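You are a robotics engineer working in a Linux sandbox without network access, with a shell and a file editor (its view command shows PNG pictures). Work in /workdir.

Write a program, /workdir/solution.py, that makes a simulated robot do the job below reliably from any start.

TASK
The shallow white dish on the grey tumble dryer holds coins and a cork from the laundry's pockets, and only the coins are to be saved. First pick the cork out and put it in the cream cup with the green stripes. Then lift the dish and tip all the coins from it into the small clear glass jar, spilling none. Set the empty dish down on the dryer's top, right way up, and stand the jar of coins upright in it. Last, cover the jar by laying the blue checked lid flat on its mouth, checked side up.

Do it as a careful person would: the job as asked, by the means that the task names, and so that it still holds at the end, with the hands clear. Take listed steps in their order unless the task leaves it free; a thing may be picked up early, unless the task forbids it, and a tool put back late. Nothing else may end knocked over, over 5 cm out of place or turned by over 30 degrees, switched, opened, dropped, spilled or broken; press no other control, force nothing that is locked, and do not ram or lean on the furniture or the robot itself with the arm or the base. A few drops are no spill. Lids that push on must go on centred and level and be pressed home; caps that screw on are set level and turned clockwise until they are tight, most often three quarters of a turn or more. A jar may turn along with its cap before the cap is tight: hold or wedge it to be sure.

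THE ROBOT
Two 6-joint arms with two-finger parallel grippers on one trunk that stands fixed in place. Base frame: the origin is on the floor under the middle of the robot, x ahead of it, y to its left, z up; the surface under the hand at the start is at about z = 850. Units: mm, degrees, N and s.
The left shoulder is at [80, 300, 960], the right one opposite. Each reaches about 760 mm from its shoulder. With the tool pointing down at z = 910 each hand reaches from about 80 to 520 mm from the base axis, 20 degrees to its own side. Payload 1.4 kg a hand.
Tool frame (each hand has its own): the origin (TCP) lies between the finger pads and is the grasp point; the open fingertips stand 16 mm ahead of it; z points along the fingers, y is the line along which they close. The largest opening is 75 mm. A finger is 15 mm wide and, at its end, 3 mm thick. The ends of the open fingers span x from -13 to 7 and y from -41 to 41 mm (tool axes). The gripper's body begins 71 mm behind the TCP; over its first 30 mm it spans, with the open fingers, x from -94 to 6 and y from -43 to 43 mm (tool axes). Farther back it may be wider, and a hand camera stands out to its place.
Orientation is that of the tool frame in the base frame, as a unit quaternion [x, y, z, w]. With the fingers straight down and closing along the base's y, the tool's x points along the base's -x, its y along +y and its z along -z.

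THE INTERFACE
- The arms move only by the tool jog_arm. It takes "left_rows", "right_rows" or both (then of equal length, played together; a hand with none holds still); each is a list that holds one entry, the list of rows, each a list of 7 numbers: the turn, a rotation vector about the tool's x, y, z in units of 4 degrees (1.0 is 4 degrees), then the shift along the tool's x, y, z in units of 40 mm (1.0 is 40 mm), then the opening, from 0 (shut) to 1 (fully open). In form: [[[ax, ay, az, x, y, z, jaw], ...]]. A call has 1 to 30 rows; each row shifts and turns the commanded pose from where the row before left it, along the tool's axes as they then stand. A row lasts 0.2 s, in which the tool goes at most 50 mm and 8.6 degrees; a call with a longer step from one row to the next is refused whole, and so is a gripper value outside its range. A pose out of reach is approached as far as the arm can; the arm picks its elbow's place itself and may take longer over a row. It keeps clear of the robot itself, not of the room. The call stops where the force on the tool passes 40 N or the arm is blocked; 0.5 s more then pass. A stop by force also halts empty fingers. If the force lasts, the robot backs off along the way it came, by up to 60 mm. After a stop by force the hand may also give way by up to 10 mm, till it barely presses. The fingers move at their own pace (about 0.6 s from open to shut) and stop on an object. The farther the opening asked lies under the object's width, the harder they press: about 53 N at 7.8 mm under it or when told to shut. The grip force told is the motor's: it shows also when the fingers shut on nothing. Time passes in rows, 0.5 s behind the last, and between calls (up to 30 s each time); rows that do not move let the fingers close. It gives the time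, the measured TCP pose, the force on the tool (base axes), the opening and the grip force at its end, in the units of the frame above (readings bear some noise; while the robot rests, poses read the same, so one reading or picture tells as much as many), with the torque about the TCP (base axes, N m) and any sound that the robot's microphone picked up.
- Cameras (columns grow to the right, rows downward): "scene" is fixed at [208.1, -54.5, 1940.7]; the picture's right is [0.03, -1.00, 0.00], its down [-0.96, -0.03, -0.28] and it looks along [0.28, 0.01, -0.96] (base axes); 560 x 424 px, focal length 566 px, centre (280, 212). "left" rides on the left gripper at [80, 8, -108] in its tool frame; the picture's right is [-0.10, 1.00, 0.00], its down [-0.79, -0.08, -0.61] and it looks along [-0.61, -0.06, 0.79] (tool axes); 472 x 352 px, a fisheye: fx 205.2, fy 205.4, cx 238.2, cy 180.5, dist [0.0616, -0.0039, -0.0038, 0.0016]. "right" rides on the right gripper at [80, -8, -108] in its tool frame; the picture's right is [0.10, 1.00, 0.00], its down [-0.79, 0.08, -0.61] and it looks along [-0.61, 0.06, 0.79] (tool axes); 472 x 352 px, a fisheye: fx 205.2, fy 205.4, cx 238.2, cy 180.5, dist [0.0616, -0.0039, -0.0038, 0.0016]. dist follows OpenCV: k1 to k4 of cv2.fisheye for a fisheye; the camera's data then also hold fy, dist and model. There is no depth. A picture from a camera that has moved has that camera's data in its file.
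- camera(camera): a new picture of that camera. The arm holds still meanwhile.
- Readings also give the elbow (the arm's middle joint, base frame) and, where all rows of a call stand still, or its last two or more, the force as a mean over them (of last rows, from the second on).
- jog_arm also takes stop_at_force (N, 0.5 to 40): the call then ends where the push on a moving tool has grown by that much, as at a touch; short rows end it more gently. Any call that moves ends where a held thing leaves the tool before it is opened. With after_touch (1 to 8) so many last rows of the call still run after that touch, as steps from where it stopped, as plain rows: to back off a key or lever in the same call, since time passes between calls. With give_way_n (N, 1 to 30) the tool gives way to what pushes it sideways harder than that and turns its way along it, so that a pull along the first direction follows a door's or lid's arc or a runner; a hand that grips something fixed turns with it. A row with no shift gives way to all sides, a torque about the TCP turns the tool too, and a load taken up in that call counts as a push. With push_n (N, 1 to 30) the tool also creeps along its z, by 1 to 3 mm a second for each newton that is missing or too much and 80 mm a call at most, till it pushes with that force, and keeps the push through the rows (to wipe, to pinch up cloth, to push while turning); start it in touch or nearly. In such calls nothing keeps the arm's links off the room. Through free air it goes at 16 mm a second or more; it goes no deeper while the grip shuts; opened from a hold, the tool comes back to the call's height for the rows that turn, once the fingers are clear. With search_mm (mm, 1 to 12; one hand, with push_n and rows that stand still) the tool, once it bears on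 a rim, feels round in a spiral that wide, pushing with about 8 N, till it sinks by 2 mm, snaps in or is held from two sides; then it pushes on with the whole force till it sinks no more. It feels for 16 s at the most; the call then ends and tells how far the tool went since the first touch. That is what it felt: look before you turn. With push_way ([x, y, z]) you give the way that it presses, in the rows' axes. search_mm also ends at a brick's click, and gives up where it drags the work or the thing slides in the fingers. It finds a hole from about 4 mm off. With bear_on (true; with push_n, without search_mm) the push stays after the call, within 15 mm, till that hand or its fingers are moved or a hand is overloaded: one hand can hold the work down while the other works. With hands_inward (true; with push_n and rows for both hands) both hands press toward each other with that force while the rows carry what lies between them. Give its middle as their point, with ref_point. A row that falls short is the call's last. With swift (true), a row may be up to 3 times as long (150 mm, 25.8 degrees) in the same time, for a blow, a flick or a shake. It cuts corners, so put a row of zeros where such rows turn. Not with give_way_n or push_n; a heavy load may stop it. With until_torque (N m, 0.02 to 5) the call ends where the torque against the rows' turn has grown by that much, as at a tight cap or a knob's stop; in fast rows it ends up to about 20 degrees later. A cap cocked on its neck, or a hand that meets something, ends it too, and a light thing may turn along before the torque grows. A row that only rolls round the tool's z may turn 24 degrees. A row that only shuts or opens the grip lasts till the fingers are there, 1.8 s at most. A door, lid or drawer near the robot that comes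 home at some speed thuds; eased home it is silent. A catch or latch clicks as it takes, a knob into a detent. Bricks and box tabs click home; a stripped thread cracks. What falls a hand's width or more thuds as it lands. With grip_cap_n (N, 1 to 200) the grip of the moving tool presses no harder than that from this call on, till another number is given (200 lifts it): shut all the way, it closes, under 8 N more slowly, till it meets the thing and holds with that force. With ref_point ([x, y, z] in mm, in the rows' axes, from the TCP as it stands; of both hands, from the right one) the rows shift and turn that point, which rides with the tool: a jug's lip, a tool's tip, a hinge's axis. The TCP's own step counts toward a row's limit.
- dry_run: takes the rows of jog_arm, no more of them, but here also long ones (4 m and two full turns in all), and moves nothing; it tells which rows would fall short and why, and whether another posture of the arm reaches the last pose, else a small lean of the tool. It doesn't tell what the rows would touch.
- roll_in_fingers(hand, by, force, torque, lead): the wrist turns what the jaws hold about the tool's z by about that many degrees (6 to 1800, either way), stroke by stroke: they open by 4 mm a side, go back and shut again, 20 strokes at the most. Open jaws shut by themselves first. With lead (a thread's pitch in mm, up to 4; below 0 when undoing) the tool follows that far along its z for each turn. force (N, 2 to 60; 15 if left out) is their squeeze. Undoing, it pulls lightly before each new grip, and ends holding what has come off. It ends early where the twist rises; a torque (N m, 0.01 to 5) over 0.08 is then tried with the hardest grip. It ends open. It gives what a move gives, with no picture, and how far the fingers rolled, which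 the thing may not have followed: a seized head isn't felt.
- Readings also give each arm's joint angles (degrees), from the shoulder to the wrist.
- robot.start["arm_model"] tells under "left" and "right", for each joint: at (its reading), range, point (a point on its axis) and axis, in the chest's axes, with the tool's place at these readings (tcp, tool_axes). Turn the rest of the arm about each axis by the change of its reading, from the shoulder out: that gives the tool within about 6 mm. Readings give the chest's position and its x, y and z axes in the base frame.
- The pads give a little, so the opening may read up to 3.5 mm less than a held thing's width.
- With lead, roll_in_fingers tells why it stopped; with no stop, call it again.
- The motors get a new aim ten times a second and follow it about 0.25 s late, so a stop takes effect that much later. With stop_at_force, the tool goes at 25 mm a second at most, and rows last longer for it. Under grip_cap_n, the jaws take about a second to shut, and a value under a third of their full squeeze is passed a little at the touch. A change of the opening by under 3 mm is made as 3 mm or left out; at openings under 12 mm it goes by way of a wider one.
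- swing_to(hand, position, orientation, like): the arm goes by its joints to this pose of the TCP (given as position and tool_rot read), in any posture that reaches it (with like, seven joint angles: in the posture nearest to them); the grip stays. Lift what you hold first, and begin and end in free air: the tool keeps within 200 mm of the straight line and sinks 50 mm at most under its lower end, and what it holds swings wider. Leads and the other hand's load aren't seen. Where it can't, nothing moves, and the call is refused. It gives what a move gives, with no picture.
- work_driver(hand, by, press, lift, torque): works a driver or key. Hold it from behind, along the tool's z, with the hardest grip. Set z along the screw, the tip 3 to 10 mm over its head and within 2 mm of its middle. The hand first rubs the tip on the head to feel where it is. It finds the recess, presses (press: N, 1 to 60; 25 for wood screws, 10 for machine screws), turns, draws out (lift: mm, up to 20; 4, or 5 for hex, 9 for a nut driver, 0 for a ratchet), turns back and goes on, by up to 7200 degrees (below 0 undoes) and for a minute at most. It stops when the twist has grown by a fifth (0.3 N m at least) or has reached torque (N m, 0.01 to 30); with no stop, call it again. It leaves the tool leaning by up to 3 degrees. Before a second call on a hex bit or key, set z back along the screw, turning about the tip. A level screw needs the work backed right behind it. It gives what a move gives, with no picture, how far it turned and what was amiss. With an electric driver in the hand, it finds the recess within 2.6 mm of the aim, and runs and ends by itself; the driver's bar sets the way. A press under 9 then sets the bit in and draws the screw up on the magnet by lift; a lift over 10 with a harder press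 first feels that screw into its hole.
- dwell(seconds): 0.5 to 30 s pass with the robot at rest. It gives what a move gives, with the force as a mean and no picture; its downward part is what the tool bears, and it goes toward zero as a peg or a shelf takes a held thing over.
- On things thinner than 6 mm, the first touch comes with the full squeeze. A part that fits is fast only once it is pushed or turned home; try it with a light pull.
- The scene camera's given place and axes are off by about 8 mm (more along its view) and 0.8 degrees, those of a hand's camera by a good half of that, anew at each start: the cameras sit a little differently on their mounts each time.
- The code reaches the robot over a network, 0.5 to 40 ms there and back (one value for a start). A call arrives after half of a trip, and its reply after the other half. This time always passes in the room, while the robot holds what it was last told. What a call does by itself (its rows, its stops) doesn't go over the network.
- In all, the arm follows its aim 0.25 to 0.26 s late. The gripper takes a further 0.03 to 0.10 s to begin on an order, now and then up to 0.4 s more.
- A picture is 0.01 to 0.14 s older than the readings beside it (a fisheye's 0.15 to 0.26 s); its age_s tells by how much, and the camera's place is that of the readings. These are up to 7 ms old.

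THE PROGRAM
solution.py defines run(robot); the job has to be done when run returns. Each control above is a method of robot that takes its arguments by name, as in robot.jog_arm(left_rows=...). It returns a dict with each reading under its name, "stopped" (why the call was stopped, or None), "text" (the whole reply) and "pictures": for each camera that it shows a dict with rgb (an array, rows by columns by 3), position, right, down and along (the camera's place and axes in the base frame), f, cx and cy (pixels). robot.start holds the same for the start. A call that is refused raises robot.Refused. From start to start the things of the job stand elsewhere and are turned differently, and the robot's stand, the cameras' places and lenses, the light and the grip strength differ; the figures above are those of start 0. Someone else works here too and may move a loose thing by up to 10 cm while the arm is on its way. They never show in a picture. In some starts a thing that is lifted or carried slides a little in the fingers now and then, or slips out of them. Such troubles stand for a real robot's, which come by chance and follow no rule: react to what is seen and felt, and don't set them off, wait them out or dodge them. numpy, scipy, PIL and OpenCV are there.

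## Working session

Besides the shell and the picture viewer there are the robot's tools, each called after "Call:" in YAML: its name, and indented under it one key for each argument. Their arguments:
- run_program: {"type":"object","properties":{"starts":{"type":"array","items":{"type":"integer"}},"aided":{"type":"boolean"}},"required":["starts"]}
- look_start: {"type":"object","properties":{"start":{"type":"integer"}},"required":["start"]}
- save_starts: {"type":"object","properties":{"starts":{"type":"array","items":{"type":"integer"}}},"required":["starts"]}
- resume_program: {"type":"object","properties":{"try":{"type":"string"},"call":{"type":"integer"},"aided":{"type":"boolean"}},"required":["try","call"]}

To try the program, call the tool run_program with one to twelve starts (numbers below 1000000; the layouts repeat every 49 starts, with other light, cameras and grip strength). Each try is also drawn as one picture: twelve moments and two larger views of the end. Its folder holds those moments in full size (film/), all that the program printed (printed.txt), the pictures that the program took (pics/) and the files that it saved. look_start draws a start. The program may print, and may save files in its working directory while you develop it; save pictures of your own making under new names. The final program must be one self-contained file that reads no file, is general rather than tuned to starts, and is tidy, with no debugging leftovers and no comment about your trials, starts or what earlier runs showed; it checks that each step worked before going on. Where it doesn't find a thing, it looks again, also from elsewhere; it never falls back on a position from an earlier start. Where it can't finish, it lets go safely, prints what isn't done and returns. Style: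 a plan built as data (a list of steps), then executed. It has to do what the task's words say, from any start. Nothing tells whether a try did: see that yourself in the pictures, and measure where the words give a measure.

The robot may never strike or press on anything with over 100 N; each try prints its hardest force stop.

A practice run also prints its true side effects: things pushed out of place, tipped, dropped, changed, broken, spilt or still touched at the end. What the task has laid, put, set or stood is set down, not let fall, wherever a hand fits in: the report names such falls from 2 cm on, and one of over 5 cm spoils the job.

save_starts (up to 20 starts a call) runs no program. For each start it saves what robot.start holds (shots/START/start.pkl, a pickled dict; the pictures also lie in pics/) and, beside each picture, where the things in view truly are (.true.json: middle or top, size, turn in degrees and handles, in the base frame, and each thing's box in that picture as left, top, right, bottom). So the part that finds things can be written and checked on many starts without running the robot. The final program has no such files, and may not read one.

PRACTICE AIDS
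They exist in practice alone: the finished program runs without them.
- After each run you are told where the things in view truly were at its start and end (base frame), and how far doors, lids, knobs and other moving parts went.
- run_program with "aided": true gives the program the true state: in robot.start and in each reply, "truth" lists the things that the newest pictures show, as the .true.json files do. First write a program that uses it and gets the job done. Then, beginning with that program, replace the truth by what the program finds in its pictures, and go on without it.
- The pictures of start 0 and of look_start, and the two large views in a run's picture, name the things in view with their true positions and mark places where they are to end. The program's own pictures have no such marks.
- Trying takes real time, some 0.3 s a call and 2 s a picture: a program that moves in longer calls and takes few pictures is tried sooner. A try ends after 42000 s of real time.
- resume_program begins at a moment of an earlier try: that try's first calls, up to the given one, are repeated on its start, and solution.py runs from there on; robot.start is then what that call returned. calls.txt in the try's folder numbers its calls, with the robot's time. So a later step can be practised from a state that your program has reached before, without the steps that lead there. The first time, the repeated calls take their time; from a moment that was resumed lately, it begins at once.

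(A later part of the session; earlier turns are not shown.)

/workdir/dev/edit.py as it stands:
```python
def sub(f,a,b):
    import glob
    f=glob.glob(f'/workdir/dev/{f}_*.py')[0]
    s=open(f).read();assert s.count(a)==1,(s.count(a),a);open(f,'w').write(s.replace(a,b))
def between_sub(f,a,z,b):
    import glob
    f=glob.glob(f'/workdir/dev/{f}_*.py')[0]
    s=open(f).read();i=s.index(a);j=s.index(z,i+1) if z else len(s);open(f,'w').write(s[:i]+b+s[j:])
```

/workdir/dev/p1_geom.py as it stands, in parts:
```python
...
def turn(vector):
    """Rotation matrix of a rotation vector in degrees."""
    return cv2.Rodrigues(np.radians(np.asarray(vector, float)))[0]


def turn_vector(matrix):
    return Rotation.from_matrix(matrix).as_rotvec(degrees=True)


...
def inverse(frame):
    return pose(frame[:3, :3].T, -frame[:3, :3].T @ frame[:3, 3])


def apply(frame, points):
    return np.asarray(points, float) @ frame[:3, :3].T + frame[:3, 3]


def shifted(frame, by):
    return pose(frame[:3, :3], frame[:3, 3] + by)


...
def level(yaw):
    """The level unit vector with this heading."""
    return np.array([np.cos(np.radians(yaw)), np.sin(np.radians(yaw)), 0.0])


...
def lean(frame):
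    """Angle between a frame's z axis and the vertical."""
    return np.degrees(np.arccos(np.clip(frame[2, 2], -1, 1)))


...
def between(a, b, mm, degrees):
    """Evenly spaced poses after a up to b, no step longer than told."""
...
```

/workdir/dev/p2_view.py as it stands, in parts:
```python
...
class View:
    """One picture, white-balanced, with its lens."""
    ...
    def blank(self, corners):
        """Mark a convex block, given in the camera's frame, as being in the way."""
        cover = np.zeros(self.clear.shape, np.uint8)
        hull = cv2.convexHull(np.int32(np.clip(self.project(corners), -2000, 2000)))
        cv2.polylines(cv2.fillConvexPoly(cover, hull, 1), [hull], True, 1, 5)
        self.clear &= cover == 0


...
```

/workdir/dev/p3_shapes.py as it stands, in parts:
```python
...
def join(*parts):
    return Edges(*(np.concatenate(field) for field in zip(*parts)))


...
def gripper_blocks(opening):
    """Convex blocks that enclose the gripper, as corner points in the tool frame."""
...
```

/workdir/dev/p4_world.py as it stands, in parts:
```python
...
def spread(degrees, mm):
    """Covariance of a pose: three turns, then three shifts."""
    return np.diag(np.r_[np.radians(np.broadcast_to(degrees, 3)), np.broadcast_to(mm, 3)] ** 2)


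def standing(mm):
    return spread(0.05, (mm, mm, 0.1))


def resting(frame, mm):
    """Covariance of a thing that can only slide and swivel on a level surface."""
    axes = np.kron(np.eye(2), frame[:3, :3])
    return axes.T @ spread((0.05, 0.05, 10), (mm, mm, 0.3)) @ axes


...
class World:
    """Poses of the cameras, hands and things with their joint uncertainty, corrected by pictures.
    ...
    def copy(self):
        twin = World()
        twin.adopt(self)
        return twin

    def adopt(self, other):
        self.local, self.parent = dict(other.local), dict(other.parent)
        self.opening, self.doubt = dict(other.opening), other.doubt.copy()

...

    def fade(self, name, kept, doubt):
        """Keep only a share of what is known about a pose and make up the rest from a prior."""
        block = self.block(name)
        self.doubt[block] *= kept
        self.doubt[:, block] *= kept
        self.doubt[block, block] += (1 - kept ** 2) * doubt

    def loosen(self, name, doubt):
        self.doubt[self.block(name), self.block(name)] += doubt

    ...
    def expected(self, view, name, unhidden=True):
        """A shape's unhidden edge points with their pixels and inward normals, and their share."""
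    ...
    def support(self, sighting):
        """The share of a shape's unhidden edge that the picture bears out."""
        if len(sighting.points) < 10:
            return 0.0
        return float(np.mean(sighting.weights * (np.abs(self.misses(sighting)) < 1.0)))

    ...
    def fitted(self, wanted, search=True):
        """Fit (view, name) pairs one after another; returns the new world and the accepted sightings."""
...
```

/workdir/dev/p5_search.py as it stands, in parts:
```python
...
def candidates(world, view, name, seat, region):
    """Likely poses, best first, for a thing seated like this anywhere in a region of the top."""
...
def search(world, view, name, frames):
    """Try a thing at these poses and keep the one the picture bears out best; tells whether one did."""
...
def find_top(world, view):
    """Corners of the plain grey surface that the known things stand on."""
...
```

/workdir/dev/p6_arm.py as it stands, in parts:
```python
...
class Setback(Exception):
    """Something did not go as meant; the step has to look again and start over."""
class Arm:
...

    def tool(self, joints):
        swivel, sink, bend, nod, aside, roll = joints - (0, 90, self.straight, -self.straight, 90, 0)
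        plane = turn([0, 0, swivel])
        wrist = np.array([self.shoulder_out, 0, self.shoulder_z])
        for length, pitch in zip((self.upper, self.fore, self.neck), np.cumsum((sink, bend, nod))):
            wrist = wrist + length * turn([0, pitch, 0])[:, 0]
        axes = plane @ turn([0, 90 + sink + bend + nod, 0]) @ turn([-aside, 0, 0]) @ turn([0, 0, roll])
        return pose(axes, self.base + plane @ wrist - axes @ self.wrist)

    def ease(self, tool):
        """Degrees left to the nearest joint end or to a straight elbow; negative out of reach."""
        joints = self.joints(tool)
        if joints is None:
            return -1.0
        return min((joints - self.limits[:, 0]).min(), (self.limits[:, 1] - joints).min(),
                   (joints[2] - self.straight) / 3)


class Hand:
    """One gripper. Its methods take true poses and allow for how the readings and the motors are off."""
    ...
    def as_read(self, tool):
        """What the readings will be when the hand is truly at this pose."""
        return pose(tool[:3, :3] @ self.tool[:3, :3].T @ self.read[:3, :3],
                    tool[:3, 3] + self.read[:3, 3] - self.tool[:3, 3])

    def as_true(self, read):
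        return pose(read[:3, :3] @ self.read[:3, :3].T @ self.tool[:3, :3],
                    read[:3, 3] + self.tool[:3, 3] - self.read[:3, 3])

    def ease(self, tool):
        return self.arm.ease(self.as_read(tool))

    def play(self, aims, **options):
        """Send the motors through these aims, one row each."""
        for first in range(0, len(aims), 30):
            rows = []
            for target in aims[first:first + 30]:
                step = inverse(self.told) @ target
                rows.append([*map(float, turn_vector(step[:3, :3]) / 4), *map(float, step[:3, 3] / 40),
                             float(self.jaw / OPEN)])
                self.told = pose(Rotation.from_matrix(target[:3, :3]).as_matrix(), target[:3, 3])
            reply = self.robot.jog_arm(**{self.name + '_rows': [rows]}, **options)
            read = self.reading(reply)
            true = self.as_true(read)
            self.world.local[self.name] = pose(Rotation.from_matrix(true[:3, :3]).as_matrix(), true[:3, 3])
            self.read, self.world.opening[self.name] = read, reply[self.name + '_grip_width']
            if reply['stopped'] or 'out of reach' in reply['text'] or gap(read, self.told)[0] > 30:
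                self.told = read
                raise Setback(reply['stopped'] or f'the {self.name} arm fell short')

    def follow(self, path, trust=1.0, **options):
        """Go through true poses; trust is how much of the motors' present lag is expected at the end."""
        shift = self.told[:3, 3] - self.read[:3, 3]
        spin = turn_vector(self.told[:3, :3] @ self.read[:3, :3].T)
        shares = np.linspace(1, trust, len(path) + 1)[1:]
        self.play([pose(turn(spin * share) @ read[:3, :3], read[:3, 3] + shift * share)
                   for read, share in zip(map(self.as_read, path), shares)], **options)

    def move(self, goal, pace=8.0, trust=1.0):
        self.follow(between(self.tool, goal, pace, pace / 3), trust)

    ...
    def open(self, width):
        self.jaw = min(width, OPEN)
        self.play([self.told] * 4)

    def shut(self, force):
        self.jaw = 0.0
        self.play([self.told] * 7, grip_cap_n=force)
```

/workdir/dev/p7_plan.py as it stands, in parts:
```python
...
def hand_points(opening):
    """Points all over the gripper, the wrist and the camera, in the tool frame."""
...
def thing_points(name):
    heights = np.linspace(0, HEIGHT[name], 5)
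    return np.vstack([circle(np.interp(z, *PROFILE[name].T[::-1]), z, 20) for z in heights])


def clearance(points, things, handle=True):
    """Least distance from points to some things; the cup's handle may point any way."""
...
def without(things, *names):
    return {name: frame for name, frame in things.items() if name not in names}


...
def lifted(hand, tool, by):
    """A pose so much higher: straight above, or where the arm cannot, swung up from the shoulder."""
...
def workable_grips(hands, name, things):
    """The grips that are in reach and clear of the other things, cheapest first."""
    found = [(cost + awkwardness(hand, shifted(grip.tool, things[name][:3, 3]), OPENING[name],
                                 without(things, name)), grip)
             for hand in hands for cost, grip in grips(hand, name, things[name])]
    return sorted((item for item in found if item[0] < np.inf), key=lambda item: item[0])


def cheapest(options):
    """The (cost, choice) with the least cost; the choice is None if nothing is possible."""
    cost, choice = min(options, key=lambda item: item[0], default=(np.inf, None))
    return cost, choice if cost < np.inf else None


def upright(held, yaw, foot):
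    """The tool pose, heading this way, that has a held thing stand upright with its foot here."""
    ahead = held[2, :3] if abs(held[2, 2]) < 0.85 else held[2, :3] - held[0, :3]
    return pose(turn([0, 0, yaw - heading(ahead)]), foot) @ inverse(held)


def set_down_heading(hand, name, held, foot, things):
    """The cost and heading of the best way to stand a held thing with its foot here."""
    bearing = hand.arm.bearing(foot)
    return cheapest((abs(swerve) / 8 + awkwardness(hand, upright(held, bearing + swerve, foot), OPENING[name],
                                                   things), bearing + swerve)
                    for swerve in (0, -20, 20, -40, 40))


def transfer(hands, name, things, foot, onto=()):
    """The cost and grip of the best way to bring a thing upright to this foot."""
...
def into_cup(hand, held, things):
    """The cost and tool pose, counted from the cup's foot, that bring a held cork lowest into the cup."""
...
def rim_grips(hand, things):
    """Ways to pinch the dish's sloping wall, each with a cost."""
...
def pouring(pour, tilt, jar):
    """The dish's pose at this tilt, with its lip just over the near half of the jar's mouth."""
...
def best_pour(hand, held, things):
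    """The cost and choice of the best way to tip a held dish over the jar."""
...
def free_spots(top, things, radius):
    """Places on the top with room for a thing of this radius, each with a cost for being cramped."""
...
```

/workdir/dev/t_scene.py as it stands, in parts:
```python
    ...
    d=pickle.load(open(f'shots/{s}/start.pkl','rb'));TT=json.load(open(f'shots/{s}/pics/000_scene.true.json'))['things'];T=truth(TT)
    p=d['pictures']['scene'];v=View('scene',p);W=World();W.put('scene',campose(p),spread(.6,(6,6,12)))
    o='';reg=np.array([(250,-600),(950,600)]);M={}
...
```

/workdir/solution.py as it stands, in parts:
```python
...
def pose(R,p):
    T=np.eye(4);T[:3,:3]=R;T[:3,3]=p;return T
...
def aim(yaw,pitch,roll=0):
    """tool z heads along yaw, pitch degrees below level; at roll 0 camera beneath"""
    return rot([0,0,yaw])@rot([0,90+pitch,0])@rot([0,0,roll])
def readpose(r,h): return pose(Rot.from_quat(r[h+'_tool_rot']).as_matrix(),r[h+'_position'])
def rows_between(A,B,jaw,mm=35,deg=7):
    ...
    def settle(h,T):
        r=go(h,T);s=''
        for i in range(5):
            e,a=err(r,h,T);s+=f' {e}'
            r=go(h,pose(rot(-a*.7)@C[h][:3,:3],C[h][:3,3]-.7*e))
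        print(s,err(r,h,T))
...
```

```bash
cd /workdir; cat > dev/p8_job.py <<'E'


# ---------------------------------------------------------------- looking and moving about

class Robot:
    """Both hands and all cameras: looks, finds things, and picks them up and puts them down."""

    def __init__(self, robot):
        self.robot, self.world = robot, World()
        self.hands = [Hand(name, robot, self.world) for name in HANDS]
        self.top = None
        self.gone = set()
        pictures = robot.start['pictures']
        self.world.put('scene', camera_pose(pictures['scene']), spread(0.6, (6, 6, 12)))
        for hand in self.hands:
            self.world.put(hand.name + ' eye', camera_mount(hand.name), spread(0.35, (3, 3.5, 5)), hand.name)

    @property
    def things(self):
        return {name: self.world[name] for name in PROFILE if name in self.world and not self.world.parent[name]}

    def holder(self, name):
        return next((hand for hand in self.hands if hand.load == name), None)

    def view(self, camera):
        """A fresh picture in which the robot's own parts are marked."""
        time.sleep(0.3)
        view = View(camera if camera == 'scene' else camera + ' eye',
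                    self.robot.camera(camera=camera)['pictures'][camera])
        into = inverse(self.world[view.frame])
        for hand in self.hands:
            blocks = [apply(into @ hand.tool, block) for block in gripper_blocks(hand.width)]
            if hand.name != camera:
                blocks += [apply(into, block) for block in hand.arm.blocks(hand.read)]
            for block in blocks:
                if hand.name == camera or block[:, 2].min() > 10:
                    view.blank(block)
        return view

    def look(self, *cameras):
        """Correct the world by new pictures; returns the views and the things seen in them."""
        world = self.world
        for hand in self.hands:
            distance, angle = gap(hand.last_seen, hand.read)
            hand.last_seen = hand.read
            if distance + angle > 0.3:
                world.loosen(hand.name, spread(min(1.5, 0.3 + distance / 250 + angle / 70),
                                               min(4.0, 0.8 + distance / 50 + angle / 30)))
                if hand.load:
                    self.let_slide(hand)
        for name, frame in self.things.items():
            world.loosen(name, standing(0.4) if lean(frame) < 5 else resting(frame, 3))
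        views = [self.view(camera) for camera in cameras]
        wanted = [(view, name) for name in PROFILE if name in world for view in views
                  if world.expected(view, name)[3] > 0.25]
        outcomes = []
        for first in range(min(3, len(wanted))):
            fit, seen = world.fitted(wanted[first:] + wanted[:first])
            outcomes.append((-sum(map(fit.support, seen)) + 0.05 * first, (fit, seen)))
            if len(seen) == len(wanted):
                break
        fit, seen = cheapest(outcomes)[1] or (world, [])
        world.adopt(fit)
        return views, seen

    def let_slide(self, hand):
        """Allow for the load having slid or swung between the pads."""
        load = self.world.local[hand.load]
        about_pads = np.kron(np.eye(2), load[:3, :3].T)
        about_pads[3:, :3] = load[:3, :3].T @ np.cross(np.eye(3), load[:3, 3]).T
        self.world.loosen(hand.load, about_pads @ spread((1, 3, 1), (2, 0.3, 2)) @ about_pads.T)

    def watch(self, hand, *names, scene=False):
        """Look, and insist that these things are still where they were thought to be."""
        views, seen = self.look(hand.name, *['scene'] * scene)
        for name in names:
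            if name not in {sighting.name for sighting in seen}:
                raise Setback(f'the {name} is not where it was')
        return views

    def seats(self, name):
        """The ways in which a thing may rest, as poses over the base's origin."""
        heights = {'cork': (FLOOR + 0.5, 0), 'jar': (0, FLOOR)}.get(name, (0,))
        return [pose(at=(0, 0, TOP + height)) for height in heights]

    def find(self, view, name):
        region = np.array([(250, -600), (950, 600)]) if self.top is None else self.top + [(-30, -100), (150, 100)]
        return any(search(self.world, view, name, candidates(self.world, view, name, seat, region))
                   for seat in self.seats(name))

    def survey(self, *needed):
        """Check on all things from above, and find those that are new or have been moved."""
        world = self.world
        (view,), seen = self.look('scene')
        for name in ('cup', 'dish', 'lid', 'jar', 'cork'):
            if name in self.gone or self.holder(name) or name in {sighting.name for sighting in seen}:
                continue
            if name in world and world.expected(view, name)[3] < 0.5:
                continue
            world.forget(name)
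            if name == 'jar' and self.top is None:
                self.top = find_top(world, view)
            self.find(view, name)
        for name in needed:
            if name not in world:
                raise Setback(f'the {name} was not found')

    def room(self, hand, tool):
        """How far a hand and its load would be from the top and all other things."""
        points = hand_points(round(hand.width, -1))
        if hand.load:
            points = np.vstack([points, apply(self.world.local[hand.load], thing_points(hand.load))])
        points = apply(tool, points)
        return min(clearance(points, self.things), points[:, 2].min() - TOP)

    def clear_of_things(self, hand, tool, room):
        """The lowest pose above this one that has so much room."""
        poses = [lifted(hand, tool, by) for by in range(0, 130, 10)]
        return next((each for each in poses if self.room(hand, each) >= room), poses[-1])

    def travel(self, hand, goal):
        """Go up, across and down to a pose, no higher than it takes to keep clear."""
        ends = [self.clear_of_things(hand, end, 20) for end in (hand.tool, goal)]
        pace = 18 if hand.load else 30
        for height in min(end[2, 3] for end in ends) + np.arange(0, 220, 20):
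            first, last = (lifted(hand, end, max(0, height - end[2, 3])) for end in ends)
            across = hand.sweep(first, last, pace)
            if across and min(self.room(hand, tool) for tool in across) > 16:
                hand.follow(between(hand.tool, first, 12, 4) + across + between(last, goal, 12, 4), trust=0)
                return
        raise Setback(f'there is no free way for the {hand.name} hand')

    def park(self, hand):
        yaw = 40 * np.sign(hand.arm.base[1])
        goal = hand.as_true(pose(aim(yaw, 65), hand.arm.base + 330 * level(yaw) + (TOP + 150) * UP))
        if gap(hand.tool, goal)[0] > 30:
            self.travel(hand, goal)

    def make_way(self, hand):
        for other in self.hands:
            if other is not hand:
                self.park(other)

    def home_in(self, hand, goal, *names, within=1.5, scene=False):
        """Look and correct until the hand is at goal(), which follows what is seen."""
        for _ in range(4):
            hand.settle(goal(), within * 0.8)
            self.watch(hand, *names, scene=scene)
            distance, angle = gap(hand.tool, goal())
            if distance < 1.5 * within and angle < 2.5:
                return hand.settle(goal(), within)
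        if distance > 3 * within:
            raise Setback(f'the {hand.name} hand does not get to its place')

    def pick_up(self, name, grip):
        hand, world = grip.hand, self.world

        def goal(up=0, back=0):
            tool = shifted(grip.tool, world.at(name) - back * grip.tool[:3, 2])
            return lifted(hand, tool, up)

        self.make_way(hand)
        hand.jaw = OPEN
        stages = {'dish': ((30, 35), (0, 28)), 'jar': ((65, 0), (25, 0))}.get(name, ((60, 0), (22, 0)))
        self.travel(hand, goal(*stages[0]))
        self.watch(hand, name)
        hand.jaw = OPENING[name]
        hand.settle(goal(*stages[0]), 6)
        self.home_in(hand, lambda: goal(*stages[1]), *[name] * (name != 'jar'), within=2.0)
        self.home_in(hand, goal)
        hand.shut(GRIP_FORCE[name])
        if not HELD_WIDTH[name][0] <= hand.width < HELD_WIDTH[name][1]:
            raise Setback(f'the fingers missed the {name}')
        held = inverse(hand.tool) @ world[name]
        world.put(name, held, spread(5, 3) if name == 'dish' else spread(2, 1.5), hand.name)
        hand.load = name
        hand.move(lifted(hand, hand.tool, 25), 5)
        self.watch(hand, *[name] * (name != 'jar'))
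        return hand

    def put_down(self, hand, goal, *targets, hover=25):
        """Carry the load to goal(), which follows what is seen, let go and draw back."""
        name, world = hand.load, self.world
        self.travel(hand, self.clear_of_things(hand, lifted(hand, goal(), hover + 15), 20))
        self.watch(hand, *targets, scene=True)
        self.home_in(hand, lambda: lifted(hand, goal(), hover))
        hand.move(lifted(hand, goal(), 4), 5)
        self.home_in(hand, lambda: lifted(hand, goal(), 4))
        hand.settle(lifted(hand, goal(), -1.5), 1.5, 3)
        self.look(hand.name)
        frame = world[name]
        hand.open(hand.width + (12 if name in ('dish', 'cork') else OPEN))
        hand.load = None
        world.put(name, pose(at=(*frame[:2, 3], (goal() @ world.local[name])[2, 3])), standing(3))
        if name == 'dish':
            hand.move(shifted(hand.tool, -30 * hand.tool[:3, 2]), 5)
        hand.move(lifted(hand, hand.tool, 55), 8, trust=0)


def camera_pose(picture):
    axes = np.array([picture['right'], picture['down'], picture['along']]).T
    return pose(Rotation.from_matrix(axes).as_matrix(), picture['position'])


def camera_mount(hand):
    """Where a hand's camera is meant to sit in its tool frame."""
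    side = 1 if hand == 'left' else -1
    return camera_pose({'right': (-0.0975 * side, 0.9952, 0), 'down': (-0.7873, -0.077 * side, -0.6117),
                        'along': (-0.6087, -0.0597 * side, 0.7911), 'position': (80, 8 * side, -108.4)})
E
cat > dev/p9_steps.py <<'E'


# ---------------------------------------------------------------- the steps

def get_ready(bot):
    for hand in bot.hands:
        hand.move(shifted(hand.tool, 85 * UP), 25)
        hand.move(pose(aim(0, 60), hand.tool[:3, 3] + 45 * UP), 20)
        bot.world.adopt(bot.world.fitted([(bot.view(hand.name), hand.name)])[0])
        bot.park(hand)


def move_cork(bot):
    bot.survey('cork', 'cup')
    best = np.inf, None
    for cost, grip in workable_grips(bot.hands, 'cork', bot.things):
        if cost < best[0]:
            best = cheapest([best, (cost + into_cup(grip.hand, inverse(grip.tool), bot.things)[0], grip)])
    hand = bot.pick_up('cork', best[1])
    tool = into_cup(hand, bot.world.local['cork'], bot.things)[1]
    bot.put_down(hand, lambda: shifted(tool, bot.world.at('cup')), 'cup', hover=35)
    bot.world.forget('cork')
    bot.gone.add('cork')
    bot.look(hand.name)


def tip_coins(bot):
    world = bot.world
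    bot.survey('dish', 'jar')
    grip = cheapest((cost + best_pour(hand, inverse(grip.tool), bot.things)[0], grip)
                    for hand in bot.hands for cost, grip in rim_grips(hand, bot.things))[1]
    hand = bot.pick_up('dish', grip)
    pour = best_pour(hand, world.local['dish'], bot.things)[1]

    def tipped(tilt, up=0, back=0):
        dish = pouring(pour, tilt, world.at('jar') + up * UP - back * level(pour.heading))
        return dish @ inverse(world.local['dish'])

    bot.travel(hand, tipped(0, 10, 45))
    bot.watch(hand, 'jar', 'dish', scene=True)
    bot.home_in(hand, lambda: tipped(12, 8), 'jar', 'dish', within=3, scene=True)
    for tilt in np.linspace(25, FULL_TILT, 9):
        hand.move(tipped(tilt), 3)
        bot.home_in(hand, lambda: tipped(tilt), 'dish', scene=True)
    hand.follow([tipped(tilt, (FULL_TILT - tilt) / 5, (FULL_TILT - tilt) / 3) for tilt in np.linspace(FULL_TILT, 0, 20)])


def set_dish_down(bot):
    world, hand = bot.world, bot.holder('dish')
    bot.survey('jar', 'lid')
    things, best = bot.things, (np.inf, None)
    for cost, spot in sorted(free_spots(bot.top, things, RADIUS['dish']), key=lambda item: item[0]):
        effort, yaw = set_down_heading(hand, 'dish', world.local['dish'], spot, things)
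        cost += effort + np.linalg.norm(spot - world.at('jar')) / 50
        after = dict(things, dish=pose(at=spot))
        if cost < best[0]:
            cost += min(100, transfer(bot.hands, 'jar', after, spot + FLOOR * UP)[0])
        if cost < best[0]:
            cost += min(100, transfer(bot.hands, 'lid', without(after, 'jar'), spot + HEIGHT['jar'] * UP)[0])
        best = cheapest([best, (cost, (spot, yaw))])
    spot, yaw = best[1]
    bot.put_down(hand, lambda: upright(world.local['dish'], yaw, spot))
    bot.look(hand.name)


def stack(bot, name, onto, height):
    world = bot.world
    bot.survey(name, onto)
    hand = bot.pick_up(name, transfer(bot.hands, name, bot.things, world.at(onto) + height * UP, [onto])[1])
    yaw = set_down_heading(hand, name, world.local[name], world.at(onto) + height * UP, without(bot.things, onto))[1]
    bot.put_down(hand, lambda: upright(world.local[name], yaw, world.at(onto) + height * UP), onto)
    bot.look(hand.name)


def run(robot):
    bot = Robot(robot)
    get_ready(bot)
    move_cork(bot)
    tip_coins(bot)
    set_dish_down(bot)
    stack(bot, 'jar', 'dish', FLOOR)
    stack(bot, 'lid', 'jar', HEIGHT['jar'] - LID_SINK)
    for hand in bot.hands:
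        bot.park(hand)
    bot.look('scene')
E
python3 - <<'E'
exec(open('/workdir/dev/edit.py').read())
sub('p4',"    def fade(self","""    def forget(self, name):
        self.local.pop(name, None)

    def fade(self""")
between_sub('p6',"    def tool(self, joints):","    def ease(self, tool):\n        \"\"\"Deg",'''    def skeleton(self, joints):
        """The places of the shoulder, elbow, nod joint and wrist, and the tool's axes."""
        swivel, sink, bend, nod, aside, roll = joints - (0, 90, self.straight, -self.straight, 90, 0)
        plane, places = turn([0, 0, swivel]), [np.array([self.shoulder_out, 0, self.shoulder_z])]
        for length, pitch in zip((self.upper, self.fore, self.neck), np.cumsum((sink, bend, nod))):
            places.append(places[-1] + length * turn([0, pitch, 0])[:, 0])
        axes = plane @ turn([0, 90 + sink + bend + nod, 0]) @ turn([-aside, 0, 0]) @ turn([0, 0, roll])
        return apply(pose(plane, self.base), places), axes

    def tool(self, joints):
        places, axes = self.skeleton(joints)
        return pose(axes, places[-1] - axes @ self.wrist)

    def blocks(self, tool):
        """Convex blocks that enclose the links and the camera's stalk."""
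        cube = np.array(list(itertools.product((-1, 1), repeat=3)))
        joints = self.joints(tool)
        places = [] if joints is None else [*self.skeleton(joints)[0], apply(tool, (-44, 0, -120))]
        links = [(a, b, 36) for a, b in zip(places, places[1:])]
        links.append((*apply(tool, [(0, 0, -116), (88, 0, -116)]), 14))
        return [np.vstack([a + size * cube, b + size * cube]) for a, b, size in links]

''')
sub('p6',"    def play(self","""    def sweep(self, first, last, pace):
        \"\"\"Poses from one to another as the joints go evenly; none if an end is out of reach.\"\"\"
        ends = [self.arm.joints(self.as_read(end)) for end in (first, last)]
        if ends[0] is None or ends[1] is None:
            return []
        for count in itertools.count(len(between(first, last, pace, pace / 5))):
            path = [self.as_true(self.arm.tool(joints)) for joints in np.linspace(*ends, count + 1)]
            if all(np.all(np.array(gap(a, b)) < (1.3 * pace, pace / 4)) for a, b in zip(path, path[1:])):
                return path[1:]

    def play(self""")
E
cat > dev/z_log.py <<'E'


# ---- development logging
import pickle as _pk, sys as _sys, traceback as _tb
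_LOG = []
_S = {'n': 0, 'truth': None, 't': 0, 'pics': []}
_NAMES = {'trinket dish': 'dish', 'yoghurt jar': 'jar', 'spare jam lid': 'lid', 'cork': 'cork', 'rinsed cider cup': 'cup'}
def _where():
    return '>'.join(f.name for f in _tb.extract_stack() if f.filename == _where.__code__.co_filename and f.name[0] not in '_<' and f.name not in ('run', 'watch', 'play', 'follow', 'execute', 'call', 'carry_out'))
class _Proxy:
    def __init__(s, r): s._r = r; s.start = r.start; s.Refused = r.Refused
    def __getattr__(s, k):
        def call(**kw):
            _S['n'] += 1
            r = getattr(s._r, k)(**kw)
            _S['truth'] = r.get('truth')
            if k == 'camera': _S['pics'].append(r['pictures'][kw['camera']])
            else:
                _S['t'] = r.get('time_s'); h = 'left' if 'left_rows' in kw else 'right'
                extra = [l for l in r['text'].split('\n') if not l.startswith(('left_', 'right_', 'chest', 'time')) and 'joints allow' not in l]
                _LOG.append(dict(kind='jog', n=_S['n'], where=_where(), hand=h, rows=kw.get(h + '_rows'), reply={a: b for a, b in r.items() if a != 'text'}))
                if extra or r['stopped']: print(f"  !! #{_S['n']} {_where()}", r['stopped'], extra)
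        return call
_look = Robot.look
def _look2(self, *cams, **kw):
    _S['pics'] = []
    before = self.world.copy(); last_seen = [h.last_seen for h in self.hands]
    views, seen = _look(self, *cams, **kw)
    w = self.world
    _LOG.append(dict(kind='look', n=_S['n'], where=_where(), cams=cams, pics=list(_S['pics']), truth=_S['truth'], before=before.__dict__, after=w.copy().__dict__,
                     read=[h.read for h in self.hands], last_seen=last_seen, loads=[h.load for h in self.hands], top=self.top, seen=[(views.index(s.view), s.name, w.support(s)) for s in seen]))
    o = f"#{_S['n']} {_S['t']}s {_where()} " + ' '.join(f"{s.view.frame[0]}:{s.name}{w.support(s):.2f}" for s in seen)
    for h in self.hands:
        if h.name in cams: o += f" | dp {(h.tool[:3,3]-h.read[:3,3]).round(1)} dr {turn_vector(h.read[:3,:3].T@h.tool[:3,:3]).round(1)} w {h.width}"
    for t in _S['truth'] or []:
        n = _NAMES.get(t['name'])
        if n in w and n != 'cup': o += f" {n}{np.int32(np.round(apply(w[n], (0, 0, HEIGHT[n] / 2)) - t['centre']))}" + (f"t{lean(w[n]):.0f}/{t['tilt']}" if w.parent[n] else '')
    print(o)
    return views, seen
Robot.look = _look2
_init = Setback.__init__
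def _init2(self, *a):
    _init(self, *a); print(f"  !! setback #{_S['n']} {_where()}:", a)
Setback.__init__ = _init2
_run = run
def run(robot):
    try: _run(_Proxy(robot))
    except Exception: print('!! CRASH', _tb.format_exc()[-700:])
    finally:
        _pk.dump((dict(robot.start), _LOG), open('log.pkl', 'wb'))
_lines = []
_print = print
def print(*a):
    s = ' '.join(map(str, a))
    open('trace.txt', 'a').write(s + '\n')
    if not s.startswith('#'): _print(s[:400] if 'CRASH' not in s else s)
E
cat > build.sh <<'E'
#!/bin/bash
cd /workdir; cat dev/p[0-9]_*.py > solution.py
if [ "$1" != final ]; then cat dev/z_log.py $1 >> solution.py; fi
python3 -c "import solution" 
E
chmod +x build.sh; ./build.sh
```

```text
(no output)
```

Call:
run_program:
  starts: [4,6]
  aided: true

```text
start 4: the program ran to its end; ended at 1 s after 1 calls; force stops 0; side effects: none; picture: runs/005_start4/film.png
truly, at the start (base frame, mm): cork middle [529.0, -152.0, 878.0], turned -90.0 degrees; rinsed cider cup middle [655.0, -72.0, 879.0], turned 17.0 degrees; trinket dish middle [517.0, -170.0, 862.0], turned -90.0 degrees; yoghurt jar middle [478.0, -25.0, 884.0], turned 180.0 degrees; coin middle [511.0, -184.0, 863.0], turned -170.0 degrees; coin middle [533.0, -186.0, 861.0], turned -51.0 degrees; tumble dryer top top [635.0, 0.0, 850.0], turned -90.0 degrees; spare jam lid middle [502.0, 118.0, 855.0], turned 35.0 degrees; tumble dryer start button middle [344.0, -255.0, 760.0], slid to -0.0 (shut 0.0, open 2.0); washing machine start button middle [354.0, 395.0, 760.0], slid to -0.0 (shut 0.0, open 2.0); tumble dryer water tank middle [418.0, 188.0, 768.0], slid to 0.0 (shut 0.0, open 200.0); tumble dryer power button middle [344.0, -150.0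, 760.0], slid to -0.0 (shut 0.0, open 2.0); washing machine power button middle [354.0, 500.0, 760.0], slid to -0.0 (shut 0.0, open 2.0); tumble dryer program dial middle [336.0, 5.0, 776.0], turned to 0.0 degrees (shut 0.0, open 315.0); washing machine program dial middle [346.0, 655.0, 776.0], turned to 0.0 degrees (shut 0.0, open 315.0); guest towel middle [620.0, 650.0, 861.0], its own corners [[404.0, 776.0, 853.0], [405.0, 768.0, 859.0], [402.0, 763.0, 864.0], [420.0, 770.0, 870.0]], 26% lying open
truly, at the end (base frame, mm): cork middle [529.0, -152.0, 878.0], turned -90.0 degrees; rinsed cider cup middle [655.0, -72.0, 879.0], turned 17.0 degrees; trinket dish middle [517.0, -170.0, 862.0], turned -90.0 degrees; yoghurt jar middle [478.0, -25.0, 884.0], turned 180.0 degrees; coin middle [511.0, -184.0, 863.0], turned -170.0 degrees; coin middle [533.0, -186.0, 861.0], turned -51.0 degrees; tumble dryer top top [635.0, 0.0, 850.0], turned -90.0 degrees; spare jam lid middle [502.0, 118.0, 855.0], turned 35.0 degrees; tumble dryer start button middle [344.0, -255.0, 760.0], slid to -0.0 (shut 0.0, open 2.0); tumble dryer power button middle [344.0, -150.0, 760.0], slid to -0.0 (shut 0.0, open 2.0); tumble dryer water tank middle [418.0, 188.0, 768.0], slid to 0.0 (shut 0.0, open 200.0); washing machine start button middle [354.0, 395.0, 760.0], slid to -0.0 (shut 0.0, open 2.0); washing machine power button middle [354.0, 500.0, 760.0], slid to -0.0 (shut 0.0, open 2.0); tumble dryer program dial middle [336.0, 5.0, 776.0], turned to 0.0 degrees (shut 0.0, open 315.0); washing machine program dial middle [346.0, 655.0, 776.0], turned to 0.0 degrees (shut 0.0, open 315.0); guest towel middle [620.0, 650.0, 861.0], its own corners [[404.0, 776.0, 853.0], [405.0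, 768.0, 859.0], [402.0, 763.0, 864.0], [420.0, 770.0, 870.0]], 26% lying open
truly, parts that move: tumble dryer start button slides from 0 (shut) to 2 (open) mm: -0 at the start, -0 to -0 on the way, -0 at the end; washing machine start button slides from 0 (shut) to 2 (open) mm: -0 at the start, -0 to -0 on the way, -0 at the end; tumble dryer water tank slides from 0 (shut) to 200 (open) mm: 0 at the start, 0 to 0 on the way, 0 at the end; tumble dryer power button slides from 0 (shut) to 2 (open) mm: -0 at the start, -0 to -0 on the way, -0 at the end; washing machine power button slides from 0 (shut) to 2 (open) mm: -0 at the start, -0 to -0 on the way, -0 at the end; tumble dryer program dial turns from 0 (shut) to 315 (open) degrees: 0 at the start, 0 to 0 on the way, 0 at the end; washing machine program dial turns from 0 (shut) to 315 (open) degrees: 0 at the start, 0 to 0 on the way, 0 at the end
!! CRASH , line 698, in follow
    self.play([pose(turn(spin * share) @ read[:3, :3], read[:3, 3] + shift * share)
    ~~~~~~~~~^^^^^^^^^^^^^^^^^^^^^^^^^^^^^^^^^^^^^^^^^^^^^^^^^^^^^^^^^^^^^^^^^^^^^^
               for read, share in zip(map(self.as_read, path), shares)], **options)
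               ^^^^^^^^^^^^^^^^^^^^^^^^^^^^^^^^^^^^^^^^^^^^^^^^^^^^^^^^^^^^^^^^^^^^
  File "solution.py", line 685, in play
    read = self.reading(reply)
  File "solution.py", line 643, in reading
    return pose(Rotation.from_quat(reply[self.name + '_tool_rot']).as_matrix(), reply[self.name + '_position'])
                                   ~~~~~^^^^^^^^^^^^^^^^^^^^^^^^^
TypeError: 'NoneType' object is not subscriptable

start 6: the program ran to its end; ended at 1 s after 1 calls; force stops 0; side effects: none; picture: runs/005_start6/film.png
truly, at the start (base frame, mm): cork middle [489.0, -102.0, 878.0], turned -90.0 degrees; rinsed cider cup middle [592.0, 31.0, 879.0], turned 0.0 degrees; trinket dish middle [477.0, -120.0, 862.0], turned -90.0 degrees; yoghurt jar middle [419.0, 81.0, 884.0], turned -69.0 degrees; coin middle [471.0, -134.0, 863.0], turned -170.0 degrees; coin middle [493.0, -136.0, 861.0], turned -51.0 degrees; coin middle [471.0, -135.0, 860.0], turned -90.0 degrees; tumble dryer top top [635.0, 50.0, 850.0], turned -90.0 degrees; spare jam lid middle [576.0, 242.0, 855.0], turned 166.0 degrees; tumble dryer water tank middle [418.0, 238.0, 768.0], slid to 0.0 (shut 0.0, open 200.0); tumble dryer start button middle [344.0, -205.0, 760.0], slid to -0.0 (shut 0.0, open 2.0); washing machine start button middle [354.0, 445.0, 760.0], slid to -0.0 (shut 0.0, open 2.0); tumble dryer power button middle [344.0, -100.0, 760.0], slid to -0.0 (shut 0.0, open 2.0); tumble dryer program dial middle [336.0, 55.0, 776.0], turned to 0.0 degrees (shut 0.0, open 315.0); washing machine power button middle [354.0, 550.0, 760.0], slid to -0.0 (shut 0.0, open 2.0); washing machine program dial middle [346.0, 705.0, 776.0], turned to 0.0 degrees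 (shut 0.0, open 315.0)
truly, at the end (base frame, mm): cork middle [489.0, -102.0, 878.0], turned -90.0 degrees; rinsed cider cup middle [592.0, 31.0, 879.0], turned 0.0 degrees; trinket dish middle [477.0, -120.0, 862.0], turned -90.0 degrees; yoghurt jar middle [419.0, 81.0, 884.0], turned -69.0 degrees; coin middle [471.0, -134.0, 863.0], turned -170.0 degrees; coin middle [493.0, -136.0, 861.0], turned -51.0 degrees; coin middle [471.0, -135.0, 860.0], turned -90.0 degrees; tumble dryer top top [635.0, 50.0, 850.0], turned -90.0 degrees; spare jam lid middle [576.0, 242.0, 855.0], turned 166.0 degrees; tumble dryer start button middle [344.0, -205.0, 760.0], slid to -0.0 (shut 0.0, open 2.0); tumble dryer water tank middle [418.0, 238.0, 768.0], slid to 0.0 (shut 0.0, open 200.0); tumble dryer power button middle [344.0, -100.0, 760.0], slid to -0.0 (shut 0.0, open 2.0); washing machine start button middle [354.0, 445.0, 760.0], slid to -0.0 (shut 0.0, open 2.0); tumble dryer program dial middle [336.0, 55.0, 776.0], turned to 0.0 degrees (shut 0.0, open 315.0); washing machine power button middle [354.0, 550.0, 760.0], slid to -0.0 (shut 0.0, open 2.0); washing machine program dial middle [346.0, 705.0, 776.0], turned to 0.0 degrees (shut 0.0, open 315.0)
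truly, parts that move: tumble dryer water tank slides from 0 (shut) to 200 (open) mm: 0 at the start, 0 to 0 on the way, 0 at the end; tumble dryer start button slides from 0 (shut) to 2 (open) mm: -0 at the start, -0 to -0 on the way, -0 at the end; washing machine start button slides from 0 (shut) to 2 (open) mm: -0 at the start, -0 to -0 on the way, -0 at the end; tumble dryer power button slides from 0 (shut) to 2 (open) mm: -0 at the start, -0 to -0 on the way, -0 at the end; tumble dryer program dial turns from 0 (shut) to 315 (open) degrees: 0 at the start, 0 to 0 on the way, 0 at the end; washing machine power button slides from 0 (shut) to 2 (open) mm: -0 at the start, -0 to -0 on the way, -0 at the end; washing machine program dial turns from 0 (shut) to 315 (open) degrees: 0 at the start, 0 to 0 on the way, 0 at the end
!! CRASH , line 698, in follow
    self.play([pose(turn(spin * share) @ read[:3, :3], read[:3, 3] + shift * share)
    ~~~~~~~~~^^^^^^^^^^^^^^^^^^^^^^^^^^^^^^^^^^^^^^^^^^^^^^^^^^^^^^^^^^^^^^^^^^^^^^
               for read, share in zip(map(self.as_read, path), shares)], **options)
               ^^^^^^^^^^^^^^^^^^^^^^^^^^^^^^^^^^^^^^^^^^^^^^^^^^^^^^^^^^^^^^^^^^^^
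  File "solution.py", line 685, in play
    read = self.reading(reply)
  File "solution.py", line 643, in reading
    return pose(Rotation.from_quat(reply[self.name + '_tool_rot']).as_matrix(), reply[self.name + '_position'])
                                   ~~~~~^^^^^^^^^^^^^^^^^^^^^^^^^
TypeError: 'NoneType' object is not subscriptable
```

```bash
cd /workdir && cat build.sh && cat dev/z_log.py && wc -l dev/*.py
```

```text
#!/bin/bash
cd /workdir; cat dev/p[0-9]_*.py > solution.py
if [ "$1" != final ]; then cat dev/z_log.py $1 >> solution.py; fi
python3 -c "import solution" 


# ---- development logging
import pickle as _pk, sys as _sys, traceback as _tb
_LOG = []
_S = {'n': 0, 'truth': None, 't': 0, 'pics': []}
_NAMES = {'trinket dish': 'dish', 'yoghurt jar': 'jar', 'spare jam lid': 'lid', 'cork': 'cork', 'rinsed cider cup': 'cup'}
def _where():
    return '>'.join(f.name for f in _tb.extract_stack() if f.filename == _where.__code__.co_filename and f.name[0] not in '_<' and f.name not in ('run', 'watch', 'play', 'follow', 'execute', 'call', 'carry_out'))
class _Proxy:
    def __init__(s, r): s._r = r; s.start = r.start; s.Refused = r.Refused
    def __getattr__(s, k):
        def call(**kw):
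            _S['n'] += 1
            r = getattr(s._r, k)(**kw)
            _S['truth'] = r.get('truth')
            if k == 'camera': _S['pics'].append(r['pictures'][kw['camera']])
            else:
                _S['t'] = r.get('time_s'); h = 'left' if 'left_rows' in kw else 'right'
                extra = [l for l in r['text'].split('\n') if not l.startswith(('left_', 'right_', 'chest', 'time')) and 'joints allow' not in l]
                _LOG.append(dict(kind='jog', n=_S['n'], where=_where(), hand=h, rows=kw.get(h + '_rows'), reply={a: b for a, b in r.items() if a != 'text'}))
                if extra or r['stopped']: print(f"  !! #{_S['n']} {_where()}", r['stopped'], extra)
        return call
_look = Robot.look
def _look2(self, *cams, **kw):
    _S['pics'] = []
    before = self.world.copy(); last_seen = [h.last_seen for h in self.hands]
    views, seen = _look(self, *cams, **kw)
    w = self.world
    _LOG.append(dict(kind='look', n=_S['n'], where=_where(), cams=cams, pics=list(_S['pics']), truth=_S['truth'], before=before.__dict__, after=w.copy().__dict__,
                     read=[h.read for h in self.hands], last_seen=last_seen, loads=[h.load for h in self.hands], top=self.top, seen=[(views.index(s.view), s.name, w.support(s)) for s in seen]))
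    o = f"#{_S['n']} {_S['t']}s {_where()} " + ' '.join(f"{s.view.frame[0]}:{s.name}{w.support(s):.2f}" for s in seen)
    for h in self.hands:
        if h.name in cams: o += f" | dp {(h.tool[:3,3]-h.read[:3,3]).round(1)} dr {turn_vector(h.read[:3,:3].T@h.tool[:3,:3]).round(1)} w {h.width}"
    for t in _S['truth'] or []:
        n = _NAMES.get(t['name'])
        if n in w and n != 'cup': o += f" {n}{np.int32(np.round(apply(w[n], (0, 0, HEIGHT[n] / 2)) - t['centre']))}" + (f"t{lean(w[n]):.0f}/{t['tilt']}" if w.parent[n] else '')
    print(o)
    return views, seen
Robot.look = _look2
_init = Setback.__init__
def _init2(self, *a):
    _init(self, *a); print(f"  !! setback #{_S['n']} {_where()}:", a)
Setback.__init__ = _init2
_run = run
def run(robot):
    try: _run(_Proxy(robot))
    except Exception: print('!! CRASH', _tb.format_exc()[-700:])
    finally:
        _pk.dump((dict(robot.start), _LOG), open('log.pkl', 'wb'))
_lines = []
_print = print
def print(*a):
    s = ' '.join(map(str, a))
    open('trace.txt', 'a').write(s + '\n')
    if not s.startswith('#'): _print(s[:400] if 'CRASH' not in s else s)
   27 dev/base.py
   24 dev/cal.py
    8 dev/edit.py
   52 dev/fing.py
   19 dev/kin.py
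   36 dev/ov.py
   89 dev/p1_geom.py
   70 dev/p2_view.py
   98 dev/p3_shapes.py
  206 dev/p4_world.py
   94 dev/p5_search.py
  165 dev/p6_arm.py
  218 dev/p7_plan.py
  209 dev/p8_job.py
   85 dev/p9_steps.py
   40 dev/shape_ba.py
   27 dev/t_plan.py
   11 dev/t_scene.py
   56 dev/z_log.py
 1534 total
```

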